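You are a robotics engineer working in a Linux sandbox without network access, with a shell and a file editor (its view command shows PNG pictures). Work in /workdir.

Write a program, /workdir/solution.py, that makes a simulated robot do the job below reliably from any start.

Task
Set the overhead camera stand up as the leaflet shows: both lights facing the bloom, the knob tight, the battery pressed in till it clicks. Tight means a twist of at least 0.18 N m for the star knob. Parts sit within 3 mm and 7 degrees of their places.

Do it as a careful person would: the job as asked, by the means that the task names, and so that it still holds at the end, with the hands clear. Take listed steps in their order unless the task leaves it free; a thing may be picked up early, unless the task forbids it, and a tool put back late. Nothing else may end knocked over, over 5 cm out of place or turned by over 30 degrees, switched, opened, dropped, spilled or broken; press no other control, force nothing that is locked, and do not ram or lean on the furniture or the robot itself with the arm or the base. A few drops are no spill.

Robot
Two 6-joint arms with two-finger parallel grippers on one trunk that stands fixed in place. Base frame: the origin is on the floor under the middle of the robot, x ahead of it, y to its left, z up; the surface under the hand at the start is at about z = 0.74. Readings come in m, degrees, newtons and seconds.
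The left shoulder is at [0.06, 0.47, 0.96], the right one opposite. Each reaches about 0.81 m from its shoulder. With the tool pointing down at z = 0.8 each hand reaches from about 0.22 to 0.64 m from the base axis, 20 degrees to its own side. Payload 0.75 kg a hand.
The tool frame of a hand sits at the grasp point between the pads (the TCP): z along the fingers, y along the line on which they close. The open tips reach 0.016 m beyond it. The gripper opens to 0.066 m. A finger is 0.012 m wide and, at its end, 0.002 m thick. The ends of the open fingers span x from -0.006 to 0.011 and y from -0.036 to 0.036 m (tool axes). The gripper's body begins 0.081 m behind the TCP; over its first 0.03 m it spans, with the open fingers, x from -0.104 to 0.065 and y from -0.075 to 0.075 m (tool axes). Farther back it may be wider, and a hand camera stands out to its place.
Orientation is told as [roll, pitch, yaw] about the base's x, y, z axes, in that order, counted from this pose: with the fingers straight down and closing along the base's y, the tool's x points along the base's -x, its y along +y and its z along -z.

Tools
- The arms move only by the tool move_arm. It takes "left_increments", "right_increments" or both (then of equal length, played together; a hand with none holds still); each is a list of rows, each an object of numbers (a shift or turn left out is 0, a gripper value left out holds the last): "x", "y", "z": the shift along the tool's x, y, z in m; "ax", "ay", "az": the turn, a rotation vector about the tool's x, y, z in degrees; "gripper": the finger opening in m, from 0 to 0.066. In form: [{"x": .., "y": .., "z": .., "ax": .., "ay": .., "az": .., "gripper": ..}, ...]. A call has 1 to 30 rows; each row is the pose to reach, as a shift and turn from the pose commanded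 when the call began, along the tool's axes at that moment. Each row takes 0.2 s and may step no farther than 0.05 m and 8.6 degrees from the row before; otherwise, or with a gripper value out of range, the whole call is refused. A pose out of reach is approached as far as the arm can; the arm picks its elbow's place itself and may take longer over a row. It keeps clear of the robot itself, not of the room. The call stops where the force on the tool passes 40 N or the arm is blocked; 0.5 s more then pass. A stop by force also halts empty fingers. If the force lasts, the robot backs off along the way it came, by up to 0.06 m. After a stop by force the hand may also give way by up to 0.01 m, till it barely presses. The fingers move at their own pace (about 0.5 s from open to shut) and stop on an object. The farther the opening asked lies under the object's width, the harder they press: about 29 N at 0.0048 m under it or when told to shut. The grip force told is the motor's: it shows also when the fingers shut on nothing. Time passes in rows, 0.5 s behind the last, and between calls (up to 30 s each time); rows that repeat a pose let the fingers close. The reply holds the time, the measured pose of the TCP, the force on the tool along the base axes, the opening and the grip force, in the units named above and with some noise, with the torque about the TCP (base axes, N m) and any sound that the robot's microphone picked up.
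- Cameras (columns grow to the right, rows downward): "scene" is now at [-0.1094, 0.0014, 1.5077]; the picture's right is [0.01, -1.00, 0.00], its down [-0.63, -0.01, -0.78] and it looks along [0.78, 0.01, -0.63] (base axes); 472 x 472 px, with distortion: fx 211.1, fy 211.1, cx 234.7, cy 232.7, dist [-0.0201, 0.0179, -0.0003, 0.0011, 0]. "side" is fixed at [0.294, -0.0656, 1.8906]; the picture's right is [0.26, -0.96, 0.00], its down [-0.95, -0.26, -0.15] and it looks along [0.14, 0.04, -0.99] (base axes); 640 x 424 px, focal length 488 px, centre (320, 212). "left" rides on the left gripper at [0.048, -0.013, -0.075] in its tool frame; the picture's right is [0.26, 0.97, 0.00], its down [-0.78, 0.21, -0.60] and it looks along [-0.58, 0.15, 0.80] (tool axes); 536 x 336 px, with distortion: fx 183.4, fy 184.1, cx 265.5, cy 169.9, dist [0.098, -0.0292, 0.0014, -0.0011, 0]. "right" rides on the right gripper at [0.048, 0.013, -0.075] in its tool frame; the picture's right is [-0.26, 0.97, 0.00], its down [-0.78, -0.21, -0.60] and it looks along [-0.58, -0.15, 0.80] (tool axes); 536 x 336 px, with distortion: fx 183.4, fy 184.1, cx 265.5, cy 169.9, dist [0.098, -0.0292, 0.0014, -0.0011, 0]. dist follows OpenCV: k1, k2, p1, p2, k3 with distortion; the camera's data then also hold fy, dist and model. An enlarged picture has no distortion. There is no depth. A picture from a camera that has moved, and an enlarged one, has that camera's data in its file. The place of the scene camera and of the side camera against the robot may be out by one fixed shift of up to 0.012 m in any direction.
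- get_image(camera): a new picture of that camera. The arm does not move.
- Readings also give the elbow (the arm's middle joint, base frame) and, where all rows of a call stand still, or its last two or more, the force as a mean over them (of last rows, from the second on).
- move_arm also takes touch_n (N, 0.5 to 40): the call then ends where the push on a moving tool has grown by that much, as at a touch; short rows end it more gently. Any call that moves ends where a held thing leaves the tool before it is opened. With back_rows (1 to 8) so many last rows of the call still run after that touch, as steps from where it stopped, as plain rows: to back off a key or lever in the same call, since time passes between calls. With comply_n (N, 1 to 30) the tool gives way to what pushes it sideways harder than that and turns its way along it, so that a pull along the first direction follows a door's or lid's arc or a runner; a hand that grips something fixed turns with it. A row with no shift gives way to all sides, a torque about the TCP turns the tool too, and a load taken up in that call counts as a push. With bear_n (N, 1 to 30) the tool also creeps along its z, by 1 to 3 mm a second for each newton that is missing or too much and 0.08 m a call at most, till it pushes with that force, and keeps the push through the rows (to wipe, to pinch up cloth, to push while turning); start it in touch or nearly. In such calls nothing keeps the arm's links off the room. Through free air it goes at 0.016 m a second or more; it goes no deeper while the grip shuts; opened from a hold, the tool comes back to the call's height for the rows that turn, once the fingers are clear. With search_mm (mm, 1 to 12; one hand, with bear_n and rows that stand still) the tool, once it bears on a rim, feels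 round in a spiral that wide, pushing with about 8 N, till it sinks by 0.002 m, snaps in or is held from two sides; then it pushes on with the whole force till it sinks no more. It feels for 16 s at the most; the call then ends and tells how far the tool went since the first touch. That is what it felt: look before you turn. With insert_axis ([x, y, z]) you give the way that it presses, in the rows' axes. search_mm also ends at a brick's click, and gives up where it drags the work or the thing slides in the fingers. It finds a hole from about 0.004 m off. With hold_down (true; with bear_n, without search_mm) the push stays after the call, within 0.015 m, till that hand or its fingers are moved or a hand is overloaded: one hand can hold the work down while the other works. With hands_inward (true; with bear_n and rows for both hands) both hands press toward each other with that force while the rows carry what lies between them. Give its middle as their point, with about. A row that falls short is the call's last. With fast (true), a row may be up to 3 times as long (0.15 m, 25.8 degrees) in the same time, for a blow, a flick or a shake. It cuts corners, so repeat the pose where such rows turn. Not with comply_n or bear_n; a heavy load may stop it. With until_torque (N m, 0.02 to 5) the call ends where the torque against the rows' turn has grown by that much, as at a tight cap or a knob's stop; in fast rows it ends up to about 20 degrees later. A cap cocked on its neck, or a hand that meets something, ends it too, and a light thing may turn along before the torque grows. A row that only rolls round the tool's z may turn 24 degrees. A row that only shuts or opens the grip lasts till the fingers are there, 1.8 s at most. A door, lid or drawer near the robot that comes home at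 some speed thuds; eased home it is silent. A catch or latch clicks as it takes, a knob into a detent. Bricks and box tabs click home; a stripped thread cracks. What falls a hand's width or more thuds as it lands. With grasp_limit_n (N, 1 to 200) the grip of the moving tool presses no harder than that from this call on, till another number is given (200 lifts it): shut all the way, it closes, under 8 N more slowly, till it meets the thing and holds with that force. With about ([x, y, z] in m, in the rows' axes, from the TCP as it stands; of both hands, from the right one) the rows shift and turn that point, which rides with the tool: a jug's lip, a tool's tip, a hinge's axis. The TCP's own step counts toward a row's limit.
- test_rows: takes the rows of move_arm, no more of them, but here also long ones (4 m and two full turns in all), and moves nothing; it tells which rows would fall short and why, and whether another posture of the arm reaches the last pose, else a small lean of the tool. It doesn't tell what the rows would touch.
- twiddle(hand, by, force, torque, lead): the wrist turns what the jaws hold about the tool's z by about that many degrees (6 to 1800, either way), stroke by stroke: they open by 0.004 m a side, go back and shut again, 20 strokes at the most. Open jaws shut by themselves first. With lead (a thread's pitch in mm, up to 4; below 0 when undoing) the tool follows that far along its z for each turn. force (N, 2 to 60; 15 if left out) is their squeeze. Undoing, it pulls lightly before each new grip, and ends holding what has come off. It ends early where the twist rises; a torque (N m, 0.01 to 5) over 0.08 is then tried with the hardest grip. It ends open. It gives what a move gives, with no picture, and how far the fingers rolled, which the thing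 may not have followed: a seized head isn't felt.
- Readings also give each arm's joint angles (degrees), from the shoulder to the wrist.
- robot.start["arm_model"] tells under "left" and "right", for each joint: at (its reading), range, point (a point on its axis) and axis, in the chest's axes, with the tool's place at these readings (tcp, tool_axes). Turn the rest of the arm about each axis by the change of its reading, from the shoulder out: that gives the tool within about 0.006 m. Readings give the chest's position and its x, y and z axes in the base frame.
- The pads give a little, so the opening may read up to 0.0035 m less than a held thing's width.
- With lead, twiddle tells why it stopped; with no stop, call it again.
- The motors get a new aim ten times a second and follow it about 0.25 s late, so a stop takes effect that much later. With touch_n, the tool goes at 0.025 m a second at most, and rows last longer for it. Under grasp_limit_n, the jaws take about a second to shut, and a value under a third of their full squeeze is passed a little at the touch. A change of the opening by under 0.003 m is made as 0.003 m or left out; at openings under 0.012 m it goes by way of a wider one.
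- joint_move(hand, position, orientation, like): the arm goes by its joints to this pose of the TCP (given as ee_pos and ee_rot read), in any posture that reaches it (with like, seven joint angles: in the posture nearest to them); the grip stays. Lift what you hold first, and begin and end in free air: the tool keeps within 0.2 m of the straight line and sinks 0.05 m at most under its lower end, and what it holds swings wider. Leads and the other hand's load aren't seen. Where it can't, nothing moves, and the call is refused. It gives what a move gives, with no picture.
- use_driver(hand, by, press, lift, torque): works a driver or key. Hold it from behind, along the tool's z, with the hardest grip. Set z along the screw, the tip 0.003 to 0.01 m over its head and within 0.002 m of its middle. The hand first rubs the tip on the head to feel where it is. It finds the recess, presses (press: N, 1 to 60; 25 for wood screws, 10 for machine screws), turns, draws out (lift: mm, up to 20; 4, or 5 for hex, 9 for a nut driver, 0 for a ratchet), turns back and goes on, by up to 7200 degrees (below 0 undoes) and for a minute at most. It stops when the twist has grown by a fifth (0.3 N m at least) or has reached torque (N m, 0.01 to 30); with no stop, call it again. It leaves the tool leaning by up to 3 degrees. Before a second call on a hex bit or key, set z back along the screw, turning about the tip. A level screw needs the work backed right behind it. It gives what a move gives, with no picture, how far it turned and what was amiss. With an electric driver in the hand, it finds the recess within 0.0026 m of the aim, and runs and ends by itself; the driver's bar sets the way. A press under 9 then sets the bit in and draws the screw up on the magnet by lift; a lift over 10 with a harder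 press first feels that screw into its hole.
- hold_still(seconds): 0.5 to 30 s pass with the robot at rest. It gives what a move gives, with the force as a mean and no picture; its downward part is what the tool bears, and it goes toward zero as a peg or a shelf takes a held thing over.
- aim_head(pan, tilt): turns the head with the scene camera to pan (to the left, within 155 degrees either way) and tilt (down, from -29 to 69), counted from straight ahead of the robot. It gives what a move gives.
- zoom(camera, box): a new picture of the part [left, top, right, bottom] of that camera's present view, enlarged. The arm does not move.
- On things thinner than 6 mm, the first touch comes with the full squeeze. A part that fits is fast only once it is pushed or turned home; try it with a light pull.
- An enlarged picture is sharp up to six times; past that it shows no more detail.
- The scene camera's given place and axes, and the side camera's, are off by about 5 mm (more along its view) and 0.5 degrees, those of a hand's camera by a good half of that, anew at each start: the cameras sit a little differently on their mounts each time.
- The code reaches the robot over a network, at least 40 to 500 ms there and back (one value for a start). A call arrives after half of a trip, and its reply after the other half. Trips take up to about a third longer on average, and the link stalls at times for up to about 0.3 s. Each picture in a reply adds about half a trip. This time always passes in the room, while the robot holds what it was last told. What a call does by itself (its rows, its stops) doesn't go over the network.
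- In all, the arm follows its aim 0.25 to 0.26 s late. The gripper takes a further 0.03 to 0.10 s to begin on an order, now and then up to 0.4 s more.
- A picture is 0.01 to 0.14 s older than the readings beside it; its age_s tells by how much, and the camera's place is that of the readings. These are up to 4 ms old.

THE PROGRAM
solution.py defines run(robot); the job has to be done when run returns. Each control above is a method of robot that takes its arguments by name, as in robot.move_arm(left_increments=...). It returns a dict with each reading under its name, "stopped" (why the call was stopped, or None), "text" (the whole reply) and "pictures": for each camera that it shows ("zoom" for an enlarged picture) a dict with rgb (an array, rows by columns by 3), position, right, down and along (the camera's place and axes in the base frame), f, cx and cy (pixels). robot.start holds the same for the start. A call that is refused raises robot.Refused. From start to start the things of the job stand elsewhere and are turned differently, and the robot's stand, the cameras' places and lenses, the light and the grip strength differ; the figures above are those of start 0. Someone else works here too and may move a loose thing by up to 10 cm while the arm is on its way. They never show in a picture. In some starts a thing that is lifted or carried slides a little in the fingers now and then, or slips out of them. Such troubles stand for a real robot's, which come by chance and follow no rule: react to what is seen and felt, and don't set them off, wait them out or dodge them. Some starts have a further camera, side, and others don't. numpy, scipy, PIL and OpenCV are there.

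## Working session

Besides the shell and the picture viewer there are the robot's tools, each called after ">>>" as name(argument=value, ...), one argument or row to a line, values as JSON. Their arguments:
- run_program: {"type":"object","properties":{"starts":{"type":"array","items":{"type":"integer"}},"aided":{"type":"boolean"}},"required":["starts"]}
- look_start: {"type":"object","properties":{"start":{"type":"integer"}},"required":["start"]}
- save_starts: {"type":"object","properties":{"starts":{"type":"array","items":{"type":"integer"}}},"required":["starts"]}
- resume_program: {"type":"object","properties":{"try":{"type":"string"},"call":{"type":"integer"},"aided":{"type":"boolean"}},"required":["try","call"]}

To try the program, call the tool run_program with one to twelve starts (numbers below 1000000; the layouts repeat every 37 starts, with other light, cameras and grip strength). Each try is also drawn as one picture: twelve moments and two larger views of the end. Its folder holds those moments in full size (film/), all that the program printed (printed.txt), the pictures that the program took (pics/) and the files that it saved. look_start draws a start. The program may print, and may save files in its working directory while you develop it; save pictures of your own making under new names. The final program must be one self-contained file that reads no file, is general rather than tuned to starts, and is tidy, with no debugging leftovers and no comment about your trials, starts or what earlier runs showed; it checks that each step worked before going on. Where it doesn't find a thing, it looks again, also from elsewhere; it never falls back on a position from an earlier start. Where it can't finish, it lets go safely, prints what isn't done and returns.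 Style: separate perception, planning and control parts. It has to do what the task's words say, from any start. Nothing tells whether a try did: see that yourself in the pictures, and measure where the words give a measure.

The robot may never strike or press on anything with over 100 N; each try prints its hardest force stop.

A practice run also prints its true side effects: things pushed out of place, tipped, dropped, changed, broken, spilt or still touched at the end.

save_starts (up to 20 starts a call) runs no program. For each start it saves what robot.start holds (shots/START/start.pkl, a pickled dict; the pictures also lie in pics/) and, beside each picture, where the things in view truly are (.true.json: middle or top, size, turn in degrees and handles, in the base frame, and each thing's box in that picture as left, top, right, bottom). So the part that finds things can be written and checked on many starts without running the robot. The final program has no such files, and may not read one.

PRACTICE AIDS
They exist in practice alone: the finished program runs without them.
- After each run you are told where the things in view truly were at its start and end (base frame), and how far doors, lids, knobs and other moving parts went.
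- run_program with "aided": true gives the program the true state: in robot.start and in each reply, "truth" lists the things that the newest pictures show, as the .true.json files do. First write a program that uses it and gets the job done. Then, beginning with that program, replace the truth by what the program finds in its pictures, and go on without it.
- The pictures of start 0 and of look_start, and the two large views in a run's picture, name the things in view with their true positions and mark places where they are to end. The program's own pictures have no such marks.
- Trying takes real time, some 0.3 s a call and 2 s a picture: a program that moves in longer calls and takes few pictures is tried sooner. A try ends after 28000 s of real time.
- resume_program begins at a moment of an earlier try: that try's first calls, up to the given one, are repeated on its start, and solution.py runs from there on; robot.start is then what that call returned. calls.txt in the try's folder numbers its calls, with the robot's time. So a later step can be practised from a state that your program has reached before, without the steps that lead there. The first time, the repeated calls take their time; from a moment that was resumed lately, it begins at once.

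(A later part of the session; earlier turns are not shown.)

```bash
cd /workdir && cat src/a_geometry.py src/c_kit.py
```

```text
"""Sets up the overhead camera stand: finds every part, turns it upright if need be, and fits it in the leaflet's order."""
import copy
import functools
import itertools
from dataclasses import dataclass, field, replace

import cv2
import numpy as np
from scipy import sparse
from scipy.linalg import block_diag
from scipy.sparse.csgraph import dijkstra
from scipy.spatial import ConvexHull, cKDTree
from scipy.spatial.transform import Rotation

# ======================================================================================================================
# Geometry: poses are 4 x 4 matrices, lengths are metres
# ======================================================================================================================

MM = 0.001
DEG = np.pi / 180
TABLE = 0.74
EX, EY, EZ = np.eye(3)
inv = np.linalg.inv
norm = np.linalg.norm


def unit(v):
    return v / np.maximum(norm(v, axis=-1, keepdims=True), 1e-12)


def rot(vector):
    return cv2.Rodrigues(np.asarray(vector, float))[0]


def rotvec(R):
    return Rotation.from_matrix(R[:3, :3]).as_rotvec()


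def rx(a):
    c, s = np.cos(a), np.sin(a)
    return np.array([[1, 0, 0], [0, c, -s], [0, s, c]])


def ry(a):
    c, s = np.cos(a), np.sin(a)
    return np.array([[c, 0, s], [0, 1, 0], [-s, 0, c]])


def rz(a):
    c, s = np.cos(a), np.sin(a)
    return np.array([[c, -s, 0], [s, c, 0], [0, 0, 1]])


def frame(R=None, p=(0, 0, 0)):
    T = np.eye(4)
    if R is not None:
        T[:3, :3] = R
    T[:3, 3] = p
    return T


def frames(rotations, positions):
    T = np.tile(np.eye(4), (len(rotations), 1, 1))
    T[:, :3, :3], T[:, :3, 3] = rotations, positions
    return T


def apply(T, points):
    return points @ T[:3, :3].T + T[:3, 3]


def apply_all(poses, points):
    """The same points under each of many poses."""
    return points @ poses[:, :3, :3].transpose(0, 2, 1) + poses[:, None, :3, 3]


def at(*millimetres, turn=0.0):
    return frame(rz(turn), np.array(millimetres) * MM)


def moved(T, shift):
    T = T.copy()
    T[..., :3, 3] += shift
    return T


def backed(T, distance):
    """T drawn back along its own z."""
    return moved(T, -distance * T[..., :3, 2])


def nudged(T, step):
    """T shifted by step[:3] and turned about its own origin by step[3:], both along the outer axes."""
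    return frame(rot(step[3:]) @ T[:3, :3], T[:3, 3] + step[:3])


def offset(A, B):
    """The step that nudges A onto B."""
    return np.r_[B[:3, 3] - A[:3, 3], rotvec(B[:3, :3] @ A[:3, :3].T)]


def swing(a, b):
    """The least rotation that takes direction a to direction b."""
    axis = np.cross(a, b)
    if norm(axis) < 1e-9 and a @ b < 0:
        return rot(np.pi * unit(np.cross(a, EX if abs(a[0]) < 0.9 else EY)))
    return rot(unit(axis) * np.arctan2(norm(axis), a @ b))


def angle(a, b):
    return np.arctan2(norm(np.cross(a, b)), a @ b)


def heading(T):
    return np.arctan2(T[1, 0] - T[0, 1], T[0, 0] + T[1, 1])


def wrap(a, period=2 * np.pi):
    return (a + period / 2) % period - period / 2


def ramp(value, zero, one):
    return np.clip((value - zero) / (one - zero), 0, 1)


def directions(count):
    """Unit vectors spread evenly over the sphere."""
    z, turn = 1 - (2 * np.arange(count) + 1) / count, np.arange(count) * np.pi * (3 - np.sqrt(5))
    return np.c_[np.sqrt(1 - z * z) * np.cos(turn), np.sqrt(1 - z * z) * np.sin(turn), z]


def thinned(points, spacing):
    return points[np.unique(np.round(points / spacing), axis=0, return_index=True)[1]]


class Setback(Exception):
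    """A step went wrong and has to be tried again."""


# ======================================================================================================================
# The kit: each part's shape, where it can be gripped, and where the leaflet puts it (dimensions in mm)
# ======================================================================================================================

@dataclass
class Pinch:
    """A place for the fingertips: its middle, the line on which they close, the width there, and how far past it they go."""
    point: tuple
    axis: np.ndarray
    width: float
    cost: float = 0.0
    depths: tuple = (6, 1.5)


@dataclass(eq=False)
class Kind:
    """What is known of a sort of part. Its z runs up from its foot as it sits in the finished stand."""
    shape: Shape
    folds: int = 1              # turns about z that leave it the same; 0 for a round part
    rests: tuple = ()           # which of its directions point up as it lies steadily
    pinches: tuple = ()         # one of each set that looks alike
    foot: tuple = (0, 0, 0)     # the point at which it first meets the stand
    entry: float = 0.0          # how far above its place it is then
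    proud: float = 0.0          # how far above its place the fingers have to let go of it
    squeeze: float = 200        # newtons
    reversible: bool = False    # either end may be up
    screwed: bool = False

    def twins(self, steps=12):
        """The changes of pose that make no difference."""
        count = self.folds or steps
        turns = [frame(rz(2 * np.pi * i / count)) for i in range(count)]
        flip = frame(rx(np.pi), self.shape.high[2] * EZ)
        return np.array(turns + [flip @ turn for turn in turns if self.reversible])

    def lies(self):
        """All directions that may point up, steadily or not, leaving out those that look alike."""
        lies, twins = [], self.twins()[:, :3, :3]
        for up in (*self.rests, EZ, -EZ, EY, -EY, EX, -EX):
            if all((twins @ up @ other).max() < 0.95 for other in lies):
                lies.append(up)
        return lies

    def like(self, pose, other):
        """The twin of the pose that is turned most like the other pose."""
        twins = pose @ self.twins(1)
        if not self.folds:
            twins = np.array([twin @ frame(rz(heading(inv(twin) @ other))) for twin in twins])
        return twins[np.einsum('nij,ij->n', twins[:, :3, :3], other[:3, :3]).argmax()]

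    def levelled(self, pose):
        """The same pose, but for a round part with its x level."""
        return pose if self.folds else pose @ frame(rz(np.arctan2(-pose[2, 0], pose[2, 1])))

    def gap(self, pose, other):
        """How far apart the part's middles are at two poses, and how far it is turned between them."""
        pose = self.like(pose, other)
        return norm(apply(pose, self.shape.middle) - apply(other, self.shape.middle)), norm(offset(pose, other)[3:])

    def same(self, pose, other, shift, turn):
        return bool(np.all(np.less(self.gap(pose, other), (shift, turn))))


def with_sockets(shape):
    shape.spacing = 2 * MM
    shape.box((35, 35), (10, 45), 'dark', (0, 65), foot=False).rectangle((21, 21), 45, (0, 65))
    for x in (-96, 96):
        shape.box((23, 31), (10, 26), 'dark', (x, -40), foot=False).rectangle((5, 13), 26, (x, -40))
    return shape.cylinder(6, (10, 16), 'steel', (0, -40), rims=(1,))


def base_kind():
    shape = with_sockets(Shape(4).box((250, 190), (0, 10), 'plate', foot=False))
    pinches = [Pinch((0, 65, 29), axis, 35, depths=(8,)) for axis in (EX, EY)]
    pinches += [Pinch((x, -40, 20), axis, width, 2, (4,)) for x in (-96, 96) for axis, width in ((EX, 23), (EY, 31))]
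    return Kind(shape.finish(900), pinches=pinches)


def parts_board_kind():
    shape = Shape(5).box((240, 280), (0, 18), 'board', foot=False)
    shape.spacing = 2.5 * MM
    shape.box((31, 31), (18, 48), 'board', (40, 80), foot=False)
    for place in ((75, -25), (-5, -20)):
        shape.cylinder(5, (18, 26), 'board', place, rims=(1,))
    return Kind(shape.finish(900))


def gear_board_kind():
    shape = Shape(5).box((230, 260), (0, 18), 'board', foot=False)
    shape.spacing = 2.5 * MM
    shape.box((39, 25), (18, 26), 'board', (25, 0), foot=False).circle(26, 18, (-55, -65)).circle(8, 18, (70, -75))
    return Kind(shape.rectangle((5, 13), 18, (-60, 70)).rectangle((5, 13), 18, (60, 70)).finish(900))


def plinth_kind():
    shape = Shape(2.5).cylinder(56, (0, 20), 'white').circle(5, 20).circle(7, 0)
    pinches = [Pinch((0, 0, 11), EX, 56), Pinch((14, 0, 10), EZ, 20, 0.5)]
    return Kind(shape.finish(), 0, (EZ, -EZ, EY), pinches, entry=6 * MM)


def bloom_kind():
    shape = Shape(0.8).turned([(1, 0), (2.8, 0.1), (4, 1.5), (4, 13)], 'stalk', rims=()).turned([(10, 13), (15, 18)], 'stalk', rims=())
    shape.spacing, shape.ragged = 2 * MM, {'stalk': 0, 'petal': 1.5 * MM}
    shape.turned([(16, 18), (32, 22), (41, 29), (46.5, 40), (26, 47)], 'petal', rims=())
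    rests = (-EZ, unit(np.array([0, 1, 0.8])))
    return Kind(shape.finish(), 0, rests, [Pinch((0, 0, 36), EX, 44)], entry=13 * MM, squeeze=10)


def light_kind():
    shape = Shape(1.5).box((4, 12), (0, 14), 'steel').box((14, 20), (14, 18), 'dark')
    shape.cylinder(8, (18, 54), 'steel', rims=()).soft_box((16, 46), (54, 94), 3, 'dark')
    shape.loop([(8, -20.3, 56.8), (8, 20.3, 56.8), (8, 20.3, 91.2), (8, -20.3, 91.2)])
    shape.patch((7.9, -20.3, 56.8), (8, 20.3, 91.2), 'led')
    pinches = [Pinch((0, 0, z), axis, width, cost) for z, cost in ((66, 0), (80, 0.2)) for axis, width in ((EX, 16), (EY, 46))]
    return Kind(shape.finish(), 1, (EX, -EX, -EZ), pinches + [Pinch((0, 0, 34), axis, 8, 0.8) for axis in (EX, EY)], entry=14 * MM)


def column_kind():
    shape = Shape(3).box((20, 20), (0, 150), 'mirror')
    shape.spacing = 1.5 * MM
    shape.box((12, 12), (150, 161), 'steel', foot=False).cylinder(6, (161, 175), 'steel', rims=(1,))
    pinches = [Pinch((0, 0, z), EX, 20, cost, (6,)) for z, cost in ((60, 0), (80, 0.4), (115, 1.5))]
    return Kind(shape.finish(), 4, (EX,), pinches, entry=35 * MM)


def boom_kind():
    shape = Shape(3).box((48, 205), (0, 12), 'blue')
    shape.spacing = 2 * MM
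    for y in (-98.3, -56.7):
        shape.box((48, 4), (12, 18), 'blue', (0, y), foot=False)
    for z in (0, 12):
        shape.circle(25, z, (0, -77.5)).rectangle((13, 13), z, (0, 27.5))
    shape.circle(7, 12, (0, -24.5)).cylinder(7, (12, 28), 'steel', (0, 83.5), rims=(1,))
    pinches = [Pinch((0, y, 7), EX, 48, abs(y - 18) / 25, (5, 2)) for y in (18, 5, -12, 38)]
    return Kind(shape.finish(700), 1, (EZ,), pinches, (0, 27.5 * MM, 0), entry=11 * MM)


def knob_kind():
    shape = Shape(1.5).cylinder(24, (0, 12), 'red', rims=(0,)).lobed(6, 0.8, ((15.65, 13), (15.65, 24), (14.05, 27)), 'red')
    pinches = [Pinch((0, 0, 19), EY, 30.5, depths=(4, 0)), Pinch((0, 0, 19), EX, 32.5, 0.6, (4, 0)), Pinch((0, 0, 6), EX, 24, 0.5)]
    return Kind(shape.finish(), 6, (EZ, -EZ, EY), pinches, entry=13 * MM, screwed=True)


def weight_kind():
    shape = Shape(2).cylinder(36.5, (0, 20), 'brass').circle(8, 0).circle(8, 20)
    pinches = [Pinch((0, 0, 10), EX, 36.5, depths=(5, 1.5)), Pinch((0, 10, 10), EZ, 20, 0.5)]
    return Kind(shape.finish(), 0, (EZ,), pinches, entry=16 * MM, reversible=True)


def camera_kind():
    shape = Shape(2).box((52, 36), (14, 46), 'white').cylinder(24, (0, 14), 'dark').rectangle((29, 15), 46)
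    shape.loop([(-20.2, -18, 18), (20.2, -18, 18), (20.2, -18, 42), (-20.2, -18, 42)])
    shape.patch((-20.2, -18, 18), (20.2, -17.9, 42), 'dark').patch((-14.5, -7.5, 45.9), (14.5, 7.5, 46), 'hollow')
    pinches = [Pinch((0, 0, z), axis, width, cost) for z, cost in ((30, 0), (37, 0.2)) for axis, width in ((EX, 52), (EY, 36))]
    return Kind(shape.finish(), 1, (EZ, -EZ, EX, -EX, EY, -EY), pinches, entry=14 * MM)


def battery_kind():
    shape = Shape(1.5).box((28, 14), (0, 25), 'teal').box((28, 14), (25, 31), 'dark', foot=False)
    pinches = [Pinch((0, 0, z), axis, width, cost) for z, cost in ((21, 0), (16, 0.2)) for axis, width in ((EX, 28), (EY, 14))]
    return Kind(shape.finish(), 2, (EZ, -EZ, EX, EY), pinches, entry=21 * MM, proud=12 * MM)


def microphone_kind():
    shape = Shape(1.5).turned([(4, 0), (6, 2), (6, 10)], 'steel', rims=(0,)).cylinder(14, (10, 32), 'dark', rims=(0,))
    shape.turned([(18, 32), (21, 34), (21, 53), (17, 57), (8, 60)], 'dark')
    return Kind(shape.finish(), 0, (EY,), [Pinch((0, 0, 21), EX, 14, 0.2), Pinch((0, 0, 42), EX, 21)], entry=10 * MM)


KINDS = {'base': base_kind(), 'parts board': parts_board_kind(), 'gear board': gear_board_kind(),
         'plinth': plinth_kind(), 'bloom': bloom_kind(), 'light': light_kind(), 'column': column_kind(),
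         'boom': boom_kind(), 'knob': knob_kind(), 'counterweight': weight_kind(), 'camera': camera_kind(),
         'battery': battery_kind(), 'microphone': microphone_kind()}
SLABS = ('base', 'parts board', 'gear board')
BOARDS, BOARD_HEIGHT = SLABS[1:], 18 * MM
SOCKETS = with_sockets(Shape()).finish(200)

# The leaflet's steps in order: the part, what it goes on, and its place there. The lights' faces are on their +x.
LEAFLET = (('plinth', 'base', at(0, -40, 10)),
           ('bloom', 'plinth', at(0, 0, 7)),
           ('light', 'base', at(96, -40, 12, turn=np.pi)),
           ('light', 'base', at(-96, -40, 12)),
           ('column', 'base', at(0, 65, 10)),
           ('boom', 'column', at(0, -27.5, 150)),
           ('knob', 'column', at(0, 0, 162)),
           ('counterweight', 'boom', at(0, 83.5, 12)),
           ('camera', 'boom', at(0, -77.5, -2)),
           ('battery', 'camera', at(0, 0, 25)),
           ('microphone', 'boom', at(0, -24.5, 2)))

# The holders on the boards, in which parts may stand.
HOLDERS = {'plinth': [('parts board', at(75, -100, 18))],
           'bloom': [('parts board', at(-10, -100, 5))],
           'column': [('parts board', at(40, 80, 18))],
           'counterweight': [('parts board', at(75, -25, 18))],
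           'knob': [('parts board', at(-5, -20, 18))],
           'light': [('gear board', at(x, 70, 4, turn=turn)) for x in (-60, 60) for turn in (0, np.pi)],
           'camera': [('gear board', at(-55, -65, 4, turn=turn)) for turn in np.arange(12) * np.pi / 6],
           'battery': [('gear board', at(25, 0, 18))],
           'microphone': [('gear board', at(70, -75, 8))]}


@dataclass(eq=False)
class Thing:
    name: str
    pose: np.ndarray = None     # None while it is not known where it is
    parent: 'Thing' = None      # what it sits on, once it is fitted
    examined: bool = False      # whether its pose comes from a close look
    mirages: tuple = ()         # places where it seemed to be but was not

    @property
    def kind(self):
        return KINDS[self.name]

    @property
    def shape(self):
        return self.kind.shape

    @property
    def middle(self):
        return apply(self.pose, self.shape.middle)


@dataclass(eq=False)
class Step:
    """One of the leaflet's steps."""
    name: str
    parent: Thing
    place: np.ndarray
    part: Thing = None          # the part that has been fitted
    done: bool = False

    @property
    def kind(self):
        return KINDS[self.name]

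    @property
    def target(self):
        return self.parent.pose @ self.place

    def miss(self, pose):
        """Where the foot of the part at this pose is from its place, along the axes of that."""
        foot = np.array(self.kind.foot, float)
        return (apply(pose, foot) - apply(self.kind.like(self.target, pose), foot)) @ self.target[:3, :3]

    def assign(self, part):
        """Notes that a part is on, or with None, that it is off again."""
        if self.part:
            self.part.parent, self.part.examined, self.done = None, False, False
        self.part = part
        if part:
            part.parent = self.parent
```

```bash
cd /workdir && cat src/h_control.py src/i_eyes.py
```

```text
# ======================================================================================================================
# Control: moving the soft, sticky arms accurately
# ======================================================================================================================

ROW_SHIFT, ROW_TURN, ROWS = 0.045, 7.5 * DEG, 30


class Arm:
    """Drives one arm along joint paths. Each joint trails its command by its friction; the commands allow for that."""

    def __init__(self, robot, hand):
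        self.robot, self.hand = robot, hand
        self.chain = Chain(robot.start, hand)
        self.load = self.held = None    # the part in the fingers, and its pose in the tool's frame
        self.opening, self.grip_limit = OPEN, 200
        self.trim = np.zeros((2, 6))
        self._read(robot.start)
        self.aim = self.q

    @property
    def pose(self):
        return self.chain.tool(self.q)

    @property
    def rest(self):
        """The joint angles at which the arm is out of everything's way."""
        return self.chain.solve(frame(DOWNWARD, [0.25, 1.12 * self.chain.shoulder[1], 1.15]))

    def bodies(self, q=None, gap=None):
        """The hand, the forearm and the load as (shape, pose) pairs, as they are now or at other joint angles."""
        bodies = self.chain.bodies(self.q if q is None else q, self.gap if gap is None else gap)
        return bodies + [(self.load.shape, bodies[0][1] @ self.held)] if self.load else bodies

    def carry(self, part):
        """Notes that a part, at the pose it has now, moves with the hand; None if nothing does."""
        self.load, self.held = part, part and inv(self.pose) @ part.pose

    def locate(self, q, told):
        """Takes the arm's place from rough joint angles and the tool's pose as the robot tells it."""
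        self.q = self.chain.sharpened(q, told)
        if self.load:
            self.load.pose = self.pose @ self.held

    def _read(self, reply):
        axes = Rotation.from_euler('xyz', reply[f'{self.hand}_ee_rot'], degrees=True).as_matrix() @ DOWNWARD
        angles = np.delete(reply[f'{self.hand}_joint angles'], 2) * DEG * self.chain.signs
        self.locate(angles, frame(axes, reply[f'{self.hand}_ee_pos']))
        self.gap, self.torque, self.reply = reply[f'{self.hand}_finger_gap'], np.array(reply[f'{self.hand}_torque']), reply

    def _lags(self, q):
        """Where the joints come to rest against their commands after rising (row 0) and after falling (row 1)."""
        reach = norm((self.chain.links(q)[1] - self.chain.shoulder)[:2])
        return np.array([[-0.16, 1.43 * reach - 0.41, -0.05, -0.2, -0.18, -0.22],
                         [0.15, 4.96 * reach + 0.16, 0.77, 0.24, 0.24, 0.22]]) * DEG + self.trim

    def _call(self, steps, **options):
        """Makes one call with rows given as poses in the commanded tool frame; gives why it was stopped, if it was."""
        rows = [dict(zip(('x', 'y', 'z', 'ax', 'ay', 'az', 'gripper'), np.r_[step[:3, 3], rotvec(step) / DEG, self.opening].tolist()))
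                for step in steps]
        return self._move(rows, **options)

    def _move(self, rows, **options):
        self._read(self.robot.move_arm(**{f'{self.hand}_increments': rows}, **options))
        reply = self.reply
        if reply['stopped'] or 'bear_n' in options:
            self.aim = self.q
            self.sync()
            self.reply = reply
        if reply['stopped'] and not options:
            raise Setback(f'the {self.hand} arm {reply["stopped"]}')
        return reply['stopped']

    def _send(self, aims, **options):
        """Sends joint commands as rows, with rows put in wherever a step would be too long; says if all were done."""
        commands, last = [], self.aim
        for aim in aims:
            step = offset(self.chain.told(last), self.chain.told(aim))
            pieces = int(max(norm(step[:3]) / ROW_SHIFT, norm(step[3:]) / ROW_TURN)) + 1
            commands += [last + (aim - last) * (i + 1) / pieces for i in range(pieces)]
            last = aim
        for first in range(0, len(commands), ROWS):
            batch, back = commands[first:first + ROWS], inv(self.chain.told(self.aim))
            self.aim = batch[-1]
            if self._call([back @ self.chain.told(aim) for aim in batch], **options):
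                return False
        return True

    def sync(self):
        """Gives the arm a known command, which holds it where it is without pressing on anything."""
        aim = self.q - self._lags(self.q).mean(0)
        pose = self.chain.told(aim)
        turns = Rotation.from_matrix(pose[:3, :3] @ DOWNWARD).as_euler('xyz', degrees=True)
        try:
            self._read(self.robot.joint_move(hand=self.hand, position=pose[:3, 3].tolist(), orientation=turns.tolist(),
                                             like=np.insert(aim * self.chain.signs / DEG, 2, 0).tolist()))
            self.aim = aim
        except self.robot.Refused:
            pass

    def relax(self):
        """Takes back whatever push the command holds."""
        self._send([self.q - self._lags(self.q).mean(0)] * 2)

    def follow(self, path, learn=True, **options):
        """Goes through the joint angles of the path, one row each, and says whether it got through unstopped."""
        aims, aim, last, before, sense = [], self.aim, self.q, self.q, np.zeros(6)
        for q in path:
            moving = np.abs(q - last) > 0.03 * DEG
            sense = np.where(moving, np.sign(q - last), sense)
            aim = np.where(moving, q - np.where(sense > 0, *self._lags(q)), aim)
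            last = np.where(moving, q, last)
            aims.append(aim)
        if not self._send(aims + aims[-1:], **options):
            return False
        for j in np.flatnonzero(sense) if learn else ():
            stuck = abs(self.q[j] - before[j]) < 0.03 * DEG
            self.trim[int(sense[j] < 0), j] += np.clip((self.q[j] - last[j]) * (1 if stuck else 0.5), -0.3 * DEG, 0.3 * DEG)
        return True

    def glide(self, corners, speed=1.0):
        """Moves along straight joint-space legs through the corners, easing in and out."""
        corners = np.array([self.q] + list(corners))
        fine = np.vstack([np.linspace(a, b, 12, endpoint=False) for a, b in zip(corners, corners[1:])] + [corners[-1:]])
        poses = [self.chain.told(q) for q in fine]
        steps = [offset(a, b) for a, b in zip(poses, poses[1:])]
        costs = [max(norm(s[:3]) / 0.036, norm(s[3:]) / (6 * DEG), np.abs(dq).max() / (8 * DEG)) + 1e-6
                 for s, dq in zip(steps, np.diff(fine, axis=0))]
        along = np.r_[0, np.cumsum(costs)] / speed
        count = int(along[-1]) + 3
        weights = np.minimum(np.minimum(np.arange(1, count + 1), np.arange(count, 0, -1)), 3)
        marks = np.cumsum(weights) / weights.sum() * along[-1]
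        self.follow(np.stack([np.interp(marks, along, fine[:, j]) for j in range(6)], 1))

    def trace(self, poses, **options):
        """Moves the tool through the poses, one row each."""
        path = self.chain.solve_all(np.array(poses), 8 * DEG)
        if not np.abs(np.diff(np.vstack([self.q, path]), axis=0)).max() < 25 * DEG:
            raise Setback(f'the {self.hand} hand cannot reach its goal')
        return self.follow(path, **options)

    def straight(self, pose, pace=0.01, **options):
        """Moves the tool to a pose along a straight line, by about pace a row."""
        step = offset(self.pose, pose)
        count = int(max(norm(step[:3]) / pace, norm(step[3:]) / (3 * DEG))) + 1
        return self.trace([nudged(self.pose, step * (i + 1) / count) for i in range(count)], **options)

    def settle(self, pose, point, within, tries=5):
        """Corrects the arm till a point that rides with the tool is at its place; its height matters less."""
        for _ in range(tries):
            error = (apply(pose, point) - apply(self.pose, point)) * (1, 1, 0.5)
            if norm(error) < within and norm(offset(self.pose, pose)[3:]) < 0.7 * DEG:
                break
            self.straight(pose, pace=3 * MM)

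    def roll(self, turn, pace, **options):
        """Turns the tool about its own axis; gives why that was stopped, if it was."""
        count = int(abs(turn) / pace) + 1
        self.aim = self.aim + turn * np.eye(6)[5]
        return self._move([{'az': turn / DEG * (i + 1) / count} for i in range(count)], **options)

    def feel(self, direction, force, width):
        """Lets the robot feel round for a hole while it presses along the direction."""
        self._call([np.eye(4)] * 3, bear_n=force, search_mm=width / MM, insert_axis=(direction @ self.pose[:3, :3]).tolist())

    def grip(self, opening, limit=200):
        """Opens or shuts the fingers, pressing with the limit at most."""
        self.opening = float(np.clip(opening, 0, OPEN))
        options = {} if limit == self.grip_limit else {'grasp_limit_n': limit}
        self.grip_limit = limit
        self._send([self.aim] * (3 if limit == 200 else 8), **options)


# ======================================================================================================================
# Perception: taking pictures, and keeping the bench up to date with them
# ======================================================================================================================

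class Eyes:
    """The head's camera and the two on the hands."""

    ZOOM = 6

    def __init__(self, robot, arms, bench):
        self.robot, self.arms, self.bench = robot, arms, bench
        self.lenses = {hand: View.of(robot.start['pictures'][hand]) for hand in HANDS}
        self.scene_error = np.zeros(6)

    def aim_head(self, pan=0):
        self.robot.aim_head(pan=pan, tilt=50)
        self.lenses['scene'] = View.of(self.robot.get_image(camera='scene')['pictures']['scene'])

    def _lens(self, camera):
        lens, arm = copy.copy(self.lenses[camera]), self.arms.get(camera)
        lens.pose = arm.chain.camera(arm.q) if arm else nudged(lens.pose, self.scene_error)
        return lens

    def _zoom(self, camera, centre, factor):
        half = self.lenses[camera].size / factor / 2
        centre = np.clip(centre, half, self.lenses[camera].size - half)
        view = View.of(self.robot.zoom(camera=camera, box=np.r_[centre - half, centre + half].tolist())['pictures']['zoom'])
        if camera in self.arms:
            self.arms[camera].locate(self.arms[camera].q, view.pose @ inv(self.arms[camera].chain.told_mount))
        view.pose = self._lens(camera).pose
        return self._with_arms(view, camera)

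    def _with_arms(self, view, camera):
        bodies = []
        for hand, arm in self.arms.items():
            own = [(hand_with(arm.gap, fingers_only=True), arm.pose)]
            bodies += own if hand == camera else arm.chain.bodies(arm.q, arm.gap) + [arm.chain.upper_arm(arm.q)]
        view.blockers = [(shape, inv(view.pose) @ pose) for shape, pose in bodies]
        return view

    def look(self, camera, point, span, doubt=1.0):
        """An enlarged view that shows about span metres around a point."""
        lens = self._lens(camera)
        factor = lens.size.min() * max(lens.local(point)[2], 0.02) ** 2 / norm(point - lens.eye) / lens.f / span
        view = self._zoom(camera, lens.project(point), np.clip(factor, 1.2, self.ZOOM))
        view.doubt = doubt
        return view

    def overview(self):
        """The whole table, put together from enlarged tiles."""
        lens = self._lens('scene')
        pixels = lens.project(np.array([[x, y, z] for x, z in ((0.18, TABLE), (0.78, TABLE), (0.66, 0.95)) for y in (-0.72, 0.66)]))
        tile = lens.size[0] / self.ZOOM
        spans = zip(np.maximum(pixels.min(0), 0) + tile / 2, np.minimum(pixels.max(0), lens.size) - tile / 2)
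        centres = itertools.product(*(np.linspace(low, high, int((high - low) / (tile - 7)) + 2) for low, high in spans))
        return self._with_arms(mosaic([self._zoom('scene', np.array(centre), self.ZOOM) for centre in centres]), 'scene')

    def sight_slab(self, calibration, camera, slab):
        """Measures a slab's pose as one camera sees it, for the calibration."""
        view = self.look(camera, slab.middle, 0.3 if camera in HANDS else 0.34, doubt=0)
        trials = [(trial, fit_edges([trial], [guess(slab, 15 * MM, 4 * DEG)], self.bench.bodies([slab]), widths)[0])
                  for trial in (view, caught(view, slab.shape, slab.pose)) for widths in ((7, 4, 2.5, 1.5), (3, 2, 1.5))]
        view, fit = max(trials, key=lambda trial: trial[1].support * trial[1].count)
        if fit.support > 0.5 and fit.count > 80:
            calibration.add(camera, self.arms[camera].q if camera in HANDS else self.lenses[camera].pose, slab.name, view, fit)
            self.scene_error = calibration.scene_error

    def refit(self, views, guesses, widths, focus=None):
        """Fits things, given with their guesses, to the views and notes their poses. If the first of them fits badly, it is
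        sought nearby by its colours. Says whether it shows."""
        (thing, first), *rest = guesses.items()
        evidence, others = Evidence(views[:2], thing, thing.middle, self.bench), self.bench.bodies(guesses)

        def fitted(pose):
            fits = fit_edges(views, [replace(first, pose=pose), *(entry for _, entry in rest)], others, widths, focus)
            return evidence.merit(fits[0]), fits

        merit, fits = fitted(first.pose)
        if merit < 0.2 or fits[0].support < 0.6:
            poses = climb(lambda poses: (poses, evidence.scores(poses, 2)), np.tile(first.pose, (4, 1, 1)), thing.shape.middle,
                          (6 * MM,) * 3, (0.15,) * 3, 12, 16, 0.15)[0]
            better, others_fits = max(map(fitted, poses), key=lambda outcome: outcome[0])
            if better > merit + 0.15:
                merit, fits = better, others_fits
        if merit < 0.05 or fits[0].support < 0.45:
            return False
        for thing, fit in reversed(list(zip(guesses, fits))):
            self.bench.shift(thing, fit.pose)
        for arm in self.arms.values():
            arm.carry(arm.load)
        return True

    def watch(self, arm, thing, shift=2 * MM, turn=2 * DEG):
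        """Corrects a thing's pose by one hand's camera alone, and says whether it shows."""
        view = self.look(arm.hand, thing.middle, 2 * thing.shape.radius + 0.03, doubt=0)
        return self.refit([view], {thing: guess(thing, shift, turn)}, (12, 6, 3, 1.5))

    def in_hand(self, arm, doubt=1.0):
        """A guess for the part in the fingers, which mostly slides along them and pivots between them."""
        return guess(arm.load, np.array([2, 0.5, 2]) * MM * doubt, np.array([1.5, 5, 1.5]) * DEG * doubt,
                     apply(arm.pose, FINGERTIP), arm.pose[:3, :3])

    def measure_load(self, arm):
        """Finds how the part sits in the fingers, and says whether it shows."""
        part = arm.load
        views = [self.look(camera, part.middle, 2 * part.shape.radius + 0.03, camera != arm.hand) for camera in (arm.hand, 'scene')]
        return self.refit(views, {part: self.in_hand(arm)}, (14, 7, 3, 1.5))

    def measure_joint(self, arm, step, cameras, first=False):
        """Finds how a part, held or let go, stands to what it goes on; the first camera is the arm's own."""
        part, parent = arm.load or step.part, step.parent
        mouth = apply(step.target, part.kind.foot + part.kind.entry * EZ)
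        centre = (mouth + 2 * apply(part.pose, np.array(part.kind.foot)) + part.middle) / 4
        spans = [(camera, 0.1) for camera in cameras] + [(camera, 0.24) for camera in cameras if first and camera in HANDS]
        views = [self.look(camera, centre, span, camera != arm.hand) for camera, span in spans]
        tilt = 0.25 if parent.name == 'base' else 1.5
        guesses = {part: self.in_hand(arm, 1 if first else 0.6) if arm.load else guess(part, 3 * MM, 3 * DEG),
                   parent: guess(parent, (2 if first else 0.6) * MM, np.array([tilt, tilt, 1.5]) * DEG * (1 if first else 0.4), mouth)}
        return self.refit(views, guesses, (10, 5, 2.5, 1.5), mouth)
```

```bash
cd /workdir && cat src/g_planning.py
```

```text
# ======================================================================================================================
# Planning: free space, routes and lookouts
# ======================================================================================================================

def block(xs, ys, zs):
    return Shape(400).lofted([(z, xs, ys) for z in zs]).finish(10), np.eye(4)


TABLE_TOP = block((150, 1200), (-1000, 1000), (600, TABLE / MM))
PLATFORM = block((-400, 188), (-620, 620), (775, 835))
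PEDESTAL = Shape(30).cylinder(200, (830, 1050), 'dark').finish(40)
WALL = block((-400, 1200), (-200, 10), (600, 1600))[0]
LOOK_TURNS = np.array([swing(EZ, way) @ rz(roll) for way in directions(240) if way[2] < -0.15 for roll in np.arange(12) * np.pi / 6])
TRAVEL = np.array([0.5, 0.5, 0.4, 0.2, 0.25, 0.15])     # about how many metres a radian of each joint moves the hand


class Room:
    """Finds where an arm can be and how it gets there without touching anything."""

    MARGIN = 25 * MM

    def __init__(self, bench, arms):
        self.bench, self.arms, self.random = bench, arms, np.random.default_rng(0)

    def fixtures(self):
        fixtures = [TABLE_TOP, PLATFORM] + [(PEDESTAL, frame(p=arm.chain.shoulder * (1, 1, 0))) for arm in self.arms.values()]
        if self.bench.wall is not None:
            fixtures.append((WALL, frame(p=self.bench.wall * EY)))
        return fixtures + ([(self.bench.leaflet, np.eye(4))] if self.bench.leaflet else [])

    def obstacles(self, arm, but=()):
        other = self.arms[other_hand(arm.hand)]
        return self.fixtures() + self.bench.bodies([arm.load, *but]) + other.chain.bodies(other.q, other.gap)

    def route(self, arm, goal):
        """The corners of a path in joint space to the goal. Near its ends it may pass as close to things as they do."""
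        obstacles = self.obstacles(arm)
        gap = functools.partial(self._gap, arm, obstacles)
        ends = [(arm.chain.tool(q), gap(q)) for q in (arm.q, goal)]

        def free(a, b):
            count = int(np.abs(b - a) @ TRAVEL / 0.03) + 2
            for i in self.random.permutation(count):
                q = a + (b - a) * (i + 1) / count
                needs = [room - 3 * MM + 0.12 * norm(offset(pose, arm.chain.tool(q)) * (1, 1, 1, 0.1, 0.1, 0.1)) for pose, room in ends]
                if not arm.chain.allows(q, 8 * DEG) or gap(q) < min(self.MARGIN, *needs):
                    return False
            return True

        nodes, known = np.array([arm.q, goal]), {}
        for extra in self._waypoints(arm, goal):
            nodes = np.vstack([nodes, *(q for q in extra if q is not None and free(q, q))])
            while True:
                lengths = norm((nodes[:, None] - nodes) * TRAVEL, axis=2) + 0.05
                for leg, passable in known.items():
                    lengths[leg] = lengths[leg[::-1]] = lengths[leg] * passable
                following = dijkstra(lengths, indices=1, return_predecessors=True)[1]
                if following[0] < 0:
                    break
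                path = [0]
                while path[-1] != 1:
                    leg = tuple(sorted((path[-1], following[path[-1]])))
                    if leg not in known:
                        known[leg] = free(*nodes[list(leg)])
                    if not known[leg]:
                        break
                    path.append(following[path[-1]])
                else:
                    return nodes[path[1:]]
        raise Setback(f'the {arm.hand} arm finds no free way')

    @staticmethod
    def _gap(arm, obstacles, q):
        return clearance(arm.bodies(q, max(arm.gap, arm.opening)), obstacles)

    def _waypoints(self, arm, goal):
        """Ever wilder sets of joint angles for a route to go by."""
        yield []
        chain, lift = arm.chain, np.eye(6)[1] * DEG
        ends = [chain.tool(q) for q in (arm.q, goal)]
        yield ([q - raised * lift for q in (arm.q, goal) for raised in (7, 15, 28, 45)]
               + [chain.solve(pose) for end in ends for pose in (backed(end, 0.04), backed(end, 0.09), moved(end, 0.07 * EZ))])
        for scatter in (8, 15, 30):
            blends = arm.q + np.clip(self.random.uniform(-0.4, 1.4, (14, 1)), 0, 1) * (goal - arm.q)
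            yield blends - self.random.uniform(0, 50, (14, 1)) * lift + self.random.normal(0, scatter * DEG, (14, 6))

    def lookout(self, arm, points, distance, taste, keep_off=(), but=()):
        """Joint angles from which the hand's camera sees the points, or None. Taste rates joint angles and sight lines."""
        middle = points.mean(0)
        poses = frames(LOOK_TURNS, middle - LOOK_TURNS @ (0.008, 0, distance))
        angles, eyes = arm.chain.solve_all(poses), (poses @ arm.chain.mount)[:, :3, 3]
        costs = np.nan_to_num(arm.chain.strain(angles) + taste(angles, unit(eyes - middle)), nan=np.inf, posinf=np.inf)
        obstacles, screens, best = self.obstacles(arm) + list(keep_off), self.obstacles(arm, but)[1:], (np.inf, None)
        for i in np.argsort(costs):
            if costs[i] >= best[0]:
                break
            if self._gap(arm, obstacles, angles[i]) > 20 * MM:
                cost = costs[i] + 3 * hidden_by(screens, eyes[i], points).mean()
                best = min(best, (cost, angles[i]), key=lambda entry: entry[0])
        return best[1]


# ======================================================================================================================
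# Planning: how to grip a part, and where to put it down and grip it anew if one grip will not do
# ======================================================================================================================

APPROACH, LIFT = 50 * MM, 25 * MM
ABOUT_HAND = hand_with(0.03).corners


@dataclass
class Grip:
    tool: np.ndarray            # in the part's frame
    width: float
    cost: float = 0.0


@functools.cache
def grips_of(kind):
    """All the grips that the pinches of a kind of part allow."""
    grips = []
    for pinch in kind.pinches:
        first = EY if pinch.axis[2] else -EZ
        for turn, depth, across in itertools.product(np.arange(48) * np.pi / 24, pinch.depths, (pinch.axis, -pinch.axis)):
            along = rot(turn * pinch.axis) @ first
            pad = FINGERTIP * (not kind.screwed, 1, 1) - depth * MM * EZ
            tool = frame(np.stack([np.cross(across, along), across, along], 1), np.array(pinch.point) * MM) @ frame(p=-pad)
            if clearance([(hand_with((pinch.width + 3) * MM), tool)], [(kind.shape, np.eye(4))]) > 0.3 * MM:
                grips.append(Grip(tool, pinch.width * MM, pinch.cost + 0.5 * (depth < pinch.depths[0])))
    return grips


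@dataclass
class Move:
    """One carry of a part: the arm and its grip, and the part's pose and the fingers' opening at either end."""
    arm: 'Arm'
    grip: Grip
    start: np.ndarray
    opening: float
    end: np.ndarray
    end_opening: float
    last: bool
    cost: float


class Transfer:
    """Plans the carries that bring a part to a goal or, without one, to any free spot. Its stations are poses of the part;
    a link joins a station to an arm and a grip. Links are checked for room only when a plan would use them."""

    CARRY = 3.0

    def __init__(self, room, part, goal=None, keep_off=np.zeros((0, 3)), ignore=(), shun=()):
        self.room, self.part, self.kind, self.goal, self.keep_off = room, part, part.kind, goal, keep_off
        self.arms, self.twins, self.grips = list(room.arms.values()), part.kind.twins(24), list(grips_of(part.kind))
        self.obstacles = room.fixtures() + room.bench.bodies([part, *ignore])
        self.holder = next((arm for arm in self.arms if arm.load is part), None)
        if self.holder:
            self.grips.append(Grip(inv(self.holder.held), self.holder.gap))
        self.tools = self.twins[:, None] @ np.array([grip.tool for grip in self.grips])
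        self.stations, self.links, self.costs, self.openings = [], np.zeros((0, 4), int), np.zeros(0), {}
        self._add([part.pose if self.holder else self.kind.levelled(part.pose)])
        if self.holder:
            self.links, self.costs = np.array([[0, self.arms.index(self.holder), 0, len(self.grips) - 1]]), np.zeros(1)
            self.openings[0] = 0
        for hand, tool in shun:
            alike = np.einsum('nij,ij->n', self._tool(*self.links.T)[:, :3, 1:3], tool[:3, 1:3]) > 1.95
            self.costs += alike * (self.links[:, 1] == HANDS.index(hand))
        if goal is not None:
            self._add([goal])

    def plan(self):
        """The first carry of the best plan, or None."""
        move = self._search(2 * self.CARRY + 1) if self.goal is not None else None
        if move is None:
            for poses in self._resting_poses():
                self._add(poses)
            move = self._search(30)
        return move

    def _tool(self, station, arm, twin, grip):
        return np.asarray(self.stations)[station] @ self.tools[twin, grip]

    def _add(self, poses):
        """Adds stations that differ only by a level shift and turn, with all their links that are within reach."""
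        final = self.goal is not None and len(self.stations) == 1
        lowest = (poses[0] @ self.tools)[..., 2, :] @ np.c_[ABOUT_HAND, np.ones(len(ABOUT_HAND))].T
        usable = lowest.min(-1) > TABLE
        if final and self.kind.screwed:
            usable &= (self.tools[..., 2, 2] < -0.997) & (np.array([grip.width for grip in self.grips]) > 27 * MM)
        twins, grips = np.nonzero(usable)
        station, twin, grip = np.repeat(np.arange(len(poses)), len(twins)), np.tile(twins, len(poses)), np.tile(grips, len(poses))
        tools = np.asarray(poses)[station] @ self.tools[twin, grip]
        costs = 0.5 * np.array([entry.cost for entry in self.grips])[grip] + 1.2 * (1 + tools[:, 2, 2])
        if self.stations and not final:
            costs += 20 * (apply(poses[0], self.kind.shape.middle)[2] - TABLE)
        for i, arm in enumerate(self.arms):
            angles = arm.chain.solve_all(tools)
            strain = arm.chain.strain(angles)
            if final and self.kind.screwed:
                strain[~((angles[:, 5] < -95 * DEG) & (angles[:, 2] > 35 * DEG))] = np.inf
            links = np.c_[station + len(self.stations), np.full(len(tools), i), twin, grip]
            self.links, self.costs = np.vstack([self.links, links[strain < 9]]), np.r_[self.costs, (costs + strain)[strain < 9]]
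        self.stations += list(poses)

    def _resting_poses(self):
        """For each way of lying and each height of the ground, poses of the part at some free spots."""
        bench, shape = self.room.bench, self.kind.shape
        taken = cKDTree(np.vstack([bench.clutter([self.part]), self.keep_off[:, :2]]))
        grid = np.array(list(itertools.product(np.arange(0.24, 0.66, 0.015), np.arange(-0.6, 0.6, 0.015), [TABLE])))
        merit = np.minimum(np.minimum(taken.query(grid[:, :2])[0], bench.inside(grid) - 0.02), shape.radius + 0.035)
        merit -= 0.04 * np.abs(np.min([norm((grid - arm.chain.shoulder)[:, :2], axis=1) for arm in self.arms], axis=0) - 0.42)
        merit -= 0.02 * norm(grid - self.part.middle, axis=1)
        spots = []
        while len(spots) < 16 and merit.max() > 0:
            spots.append(grid[merit.argmax()])
            merit[norm(grid - spots[-1], axis=1) < 0.09] = 0
        spots = np.reshape(spots, (-1, 3))
        for rest, ground in itertools.product(self.kind.rests, np.unique(bench.ground(spots))):
            lying = swing(rest, EZ)
            turns = np.arange(1 if abs(rest[2]) > 0.99 and not self.kind.folds else 12) * np.pi / 6
            rise = EZ * (ground - TABLE - ((shape.corners - shape.middle) @ lying[2]).min())
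            poses = np.array([frame(rz(turn) @ lying, spot + rise) @ frame(p=-shape.middle)
                              for spot in spots[bench.ground(spots) == ground] for turn in turns])
            poses = poses[taken.query(apply_all(poses, shape.outline)[..., :2])[0].min(1) > 10 * MM]
            if len(poses):
                yield poses

    def _search(self, limit):
        count = len(self.grips)
        station, holds = self.links[:, 0], self.links[:, 1] * count + self.links[:, 3]
        for _ in range(1500):
            remaining = np.full(len(self.stations), np.inf)
            remaining[slice(1, None) if self.goal is None else 1] = 0
            for _ in range(1 if self.goal is None or len(self.stations) == 2 else 4):
                puts, holding = self.costs + np.where(station > 0, remaining[station], np.inf), np.full(2 * count, np.inf)
                np.minimum.at(holding, holds, puts)
                picks = self.costs + holding[holds] + self.CARRY
                np.minimum.at(remaining, station, picks)
            if not remaining[0] < limit:
                return None
            chain, here = [], 0
            while remaining[here] > 0:
                pick = np.where(station == here, picks, np.inf).argmin()
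                chain += [pick, np.where(holds == holds[pick], puts, np.inf).argmin()]
                here = station[chain[-1]]
            if all(self._check(link) for link in chain):
                (_, arm, twin, grip), (end, _, end_twin, _) = self.links[chain[:2]]
                return Move(self.arms[arm], self.grips[grip], self.stations[0] @ self.twins[twin], self.openings[chain[0]],
                            self.stations[end] @ self.twins[end_twin], self.openings[chain[1]], len(chain) == 2, remaining[0])
        return None

    def _check(self, link):
        """Raises a link's cost by how cramped the hand is as it comes and goes; says whether the cost has stayed."""
        if link in self.openings:
            return True
        station, arm, _, grip = self.links[link]
        chain, tool, width = self.arms[arm].chain, self._tool(*self.links[link]), self.grips[grip].width
        part, lift = self.stations[station], self.kind.entry + LIFT
        if self.goal is not None and station == 1:
            tool, part = moved(tool, self.kind.proud * EZ), moved(part, self.kind.proud * EZ)
        angles = chain.solve_all(np.array([tool, backed(tool, 0.02), backed(tool, APPROACH), moved(tool, lift / 2 * EZ), moved(tool, lift * EZ)]))
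        cost, self.openings[link] = np.inf, 0
        if np.ptp(angles, axis=0).max() < 50 * DEG and all(clearance(chain.bodies(q, width), self.obstacles) > 0 for q in angles[3:]):
            for spare, price in ((14 * MM, 0), (8 * MM, 0.2)):
                opening, least = min(width + spare, OPEN), Shape.NEAR
                for q in angles[:3]:
                    if least > 0:
                        least = min(least, clearance(chain.bodies(q, opening), self.obstacles + [(self.kind.shape, part)]))
                if least > 0.3 * MM and price + ramp(least, 4 * MM, 0) < cost:
                    cost, self.openings[link] = price + ramp(least, 4 * MM, 0), opening
                if cost < 0.2:
                    break
        self.costs[link] += cost
        return cost < 0.1


# ======================================================================================================================
# Planning: sliding the base to where both arms can work on it from above
# ======================================================================================================================

PLATE = KINDS['base'].shape.solids[0].corners.max(0)[:2]


def plate_distance(poses, points):
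    """How far the nearest of the points is from the base's plate at each of the poses."""
    local = (points[None, :, :2] - poses[:, None, :2, 3]) @ poses[:, :2, :2]
    return (np.abs(local) - PLATE).max(2).min(1)


def footprints(things):
    return thinned(np.vstack([apply(thing.pose, thing.shape.cloud) for thing in things]) * (1, 1, 0), 0.012)


def awkwardness(poses, room):
    """How ill the base would stand at each of the poses: about 1 for each 2 cm that a place on it is too far away."""
    cost = 0
    for hand, place, reach in (('left', (0, 65), 0.53), ('left', (0, 121), 0.55), ('left', (0, -40), 0.6),
                               ('right', (0, -40), 0.54), ('right', (96, -40), 0.55), ('right', (-96, -40), 0.55)):
        points = apply_all(poses, np.array([[*place, 0]]) * MM)[:, 0]
        excess = np.maximum(norm((points - room.arms[hand].chain.shoulder)[:, :2], axis=1) - reach, 0.26 - points[:, 0])
        cost = cost + (np.maximum(excess, 0) / 0.02) ** 2
    overhang = room.bench.front - 0.01 - apply_all(poses, KINDS['base'].shape.corners)[..., 0].min(1)
    return cost + (np.maximum(overhang, 0) / 0.015) ** 2


def plan_slide(room, fixed, slack):
    """Poses for the base to go through to a handy place, keeping off the fixed things, if that gains more than the slack."""
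    base = room.bench['base']
    axes = (np.arange(-20, 21) * 0.01, np.arange(-16, 17) * 0.01, np.arange(36) * np.pi / 18)
    middle = np.round((np.array([0.46, 0]) - base.pose[:2, 3]) / 0.01).astype(int)
    x, y, turn = (a.ravel() for a in np.meshgrid(*axes, indexing='ij'))
    poses = frames(Rotation.from_rotvec(np.outer(turn + heading(base.pose), EZ)).as_matrix(),
                   base.pose[:3, 3] + np.c_[x + middle[0] * 0.01, y + middle[1] * 0.01, 0 * x])
    points = footprints(fixed)
    gaps = np.concatenate([plate_distance(chunk, points) for chunk in np.array_split(poses, 100)])
    tolls = 1 + 4 * ramp(gaps, 0.035, 0) ** 2 + 40 * ramp(gaps, 0.008, -0.01) + 40 * (poses[:, 0, 3] < room.bench.front + 0.09)
    index, edges = np.arange(len(poses)).reshape([len(axis) for axis in axes]), []
    for step in itertools.product((-1, 0, 1), repeat=3):
        ahead = np.roll(index, step, (0, 1, 2)).ravel()
        near = (np.abs(x - x[ahead]) < 0.02) & (np.abs(y - y[ahead]) < 0.02)
        edges.append((index.ravel()[near], ahead[near], 0.02 * norm(np.multiply(step, (1, 1, 2))) * tolls[ahead[near]]))
    rows, columns, lengths = map(np.concatenate, zip(*edges))
    start = (norm(poses[:, :2, 3] - base.pose[:2, 3], axis=1) + turn).argmin()
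    distances, previous = dijkstra(sparse.csr_matrix((lengths, (rows, columns))), indices=start, return_predecessors=True)
    costs = awkwardness(poses, room) + 2 * ramp(gaps, 0.04, 0) ** 2
    path = [(costs + 0.3 * distances).argmin()]
    if costs[start] < costs[path[0]] + slack:
        return poses[[start]]
    while path[-1] != start:
        path.append(previous[path[-1]])
    return poses[path[::-1]]


def drag_path(start, goal, grip, count):
    """The tool's poses as it drags the base, and how far it turns ahead of it because the torque prises the fingers apart."""
    step, gyration, tools, leads = offset(start, goal), 0.135, [start @ grip.tool], []
    for i in range(count):
        pose = nudged(start, step * i / (count - 1))
        socket = apply(pose @ grip.tool, FINGERTIP)
        moment = gyration ** 2 * step[5] - np.cross(socket - pose[:3, 3], step[:3])[2]
        leads.append(9 * DEG * moment / gyration / norm([step[0], step[1], gyration * step[5]]))
        tools.append(frame(rz(leads[-1]), socket) @ moved(pose @ grip.tool, -socket))
    return np.array(tools), np.abs(leads).max()


def plan_drag(room, path, fixed):
    """An arm, its grip on one of the base's sockets, and a pose on the path to which that grip can take the base straight."""
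    base, points = room.bench['base'], footprints(fixed)
    riding = [base, *room.bench.riders(base)]
    around, aboard = room.fixtures() + room.bench.bodies(riding), [(thing.shape, thing.pose) for thing in riding]
    grips = grips_of(base.kind)
    for count in range(len(path), 1, -1):
        step = offset(base.pose, path[count - 1])
        poses = np.array([nudged(base.pose, step * part) for part in np.linspace(0, 1, 7)])
        tight = plate_distance(poses, points).min() < min(plate_distance(path[:count], points).min() - 4 * MM, 0.02)
        if count > 2 and (norm(step[:3]) > 0.15 or abs(step[5]) > 52 * DEG or tight):
            continue
        choices = []
        for arm, grip in itertools.product(room.arms.values(), grips):
            tools, lead = drag_path(base.pose, poses[-1], grip, 7)
            angles = arm.chain.solve_all(np.array([backed(tools[0], APPROACH), *tools, backed(tools[-1], APPROACH)]))
            if np.abs(np.diff(angles, axis=0)).max() < 40 * DEG:
                slip = np.abs(np.cross(EZ, tools[4, :3, 1]) @ (tools[-1, :3, 3] - tools[0, :3, 3])) * (5 + 40 * lead)
                choices.append((arm.chain.strain(angles).max() + grip.cost + 2 * (1 + tools[0, 2, 2]) + slip, arm, grip, angles))
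        for _, arm, grip, angles in sorted(choices, key=lambda choice: choice[0]):
            hands = [arm.chain.bodies(q, grip.width + 16 * MM) for q in angles]
            if clearance(hands[0] + hands[1], aboard) > 2 * MM and all(clearance(hand, around) > 6 * MM for hand in hands):
                return arm, grip, path[count - 1]
    raise Setback('neither hand can take hold of the base')


def plan_poke(room, point):
    """An arm, and a pose from which its shut fingertips can press straight down on the point."""
    turns = np.array([swing(EZ, way) @ rz(roll) for way in directions(1500) if way[2] < -0.8 for roll in np.arange(12) * np.pi / 6])
    poses, choices = frames(turns, point - turns @ FINGERTIP), []
    for arm in room.arms.values():
        costs = arm.chain.strain(arm.chain.solve_all(moved(poses, 0.03 * EZ))) + 15 * (1 + poses[:, 2, 2]) + np.abs(poses[:, 2, 0])
        choices += [(cost, arm, pose) for cost, pose in zip(costs, poses) if cost < 9]
    obstacles = room.fixtures() + room.bench.bodies([room.bench['battery']])
    for _, arm, pose in sorted(choices, key=lambda choice: choice[0]):
        q = arm.chain.solve(pose)
        if q is not None and clearance(arm.chain.bodies(q, 0), obstacles) > 5 * MM:
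            return arm, pose
    raise Setback('neither hand can press there')
```

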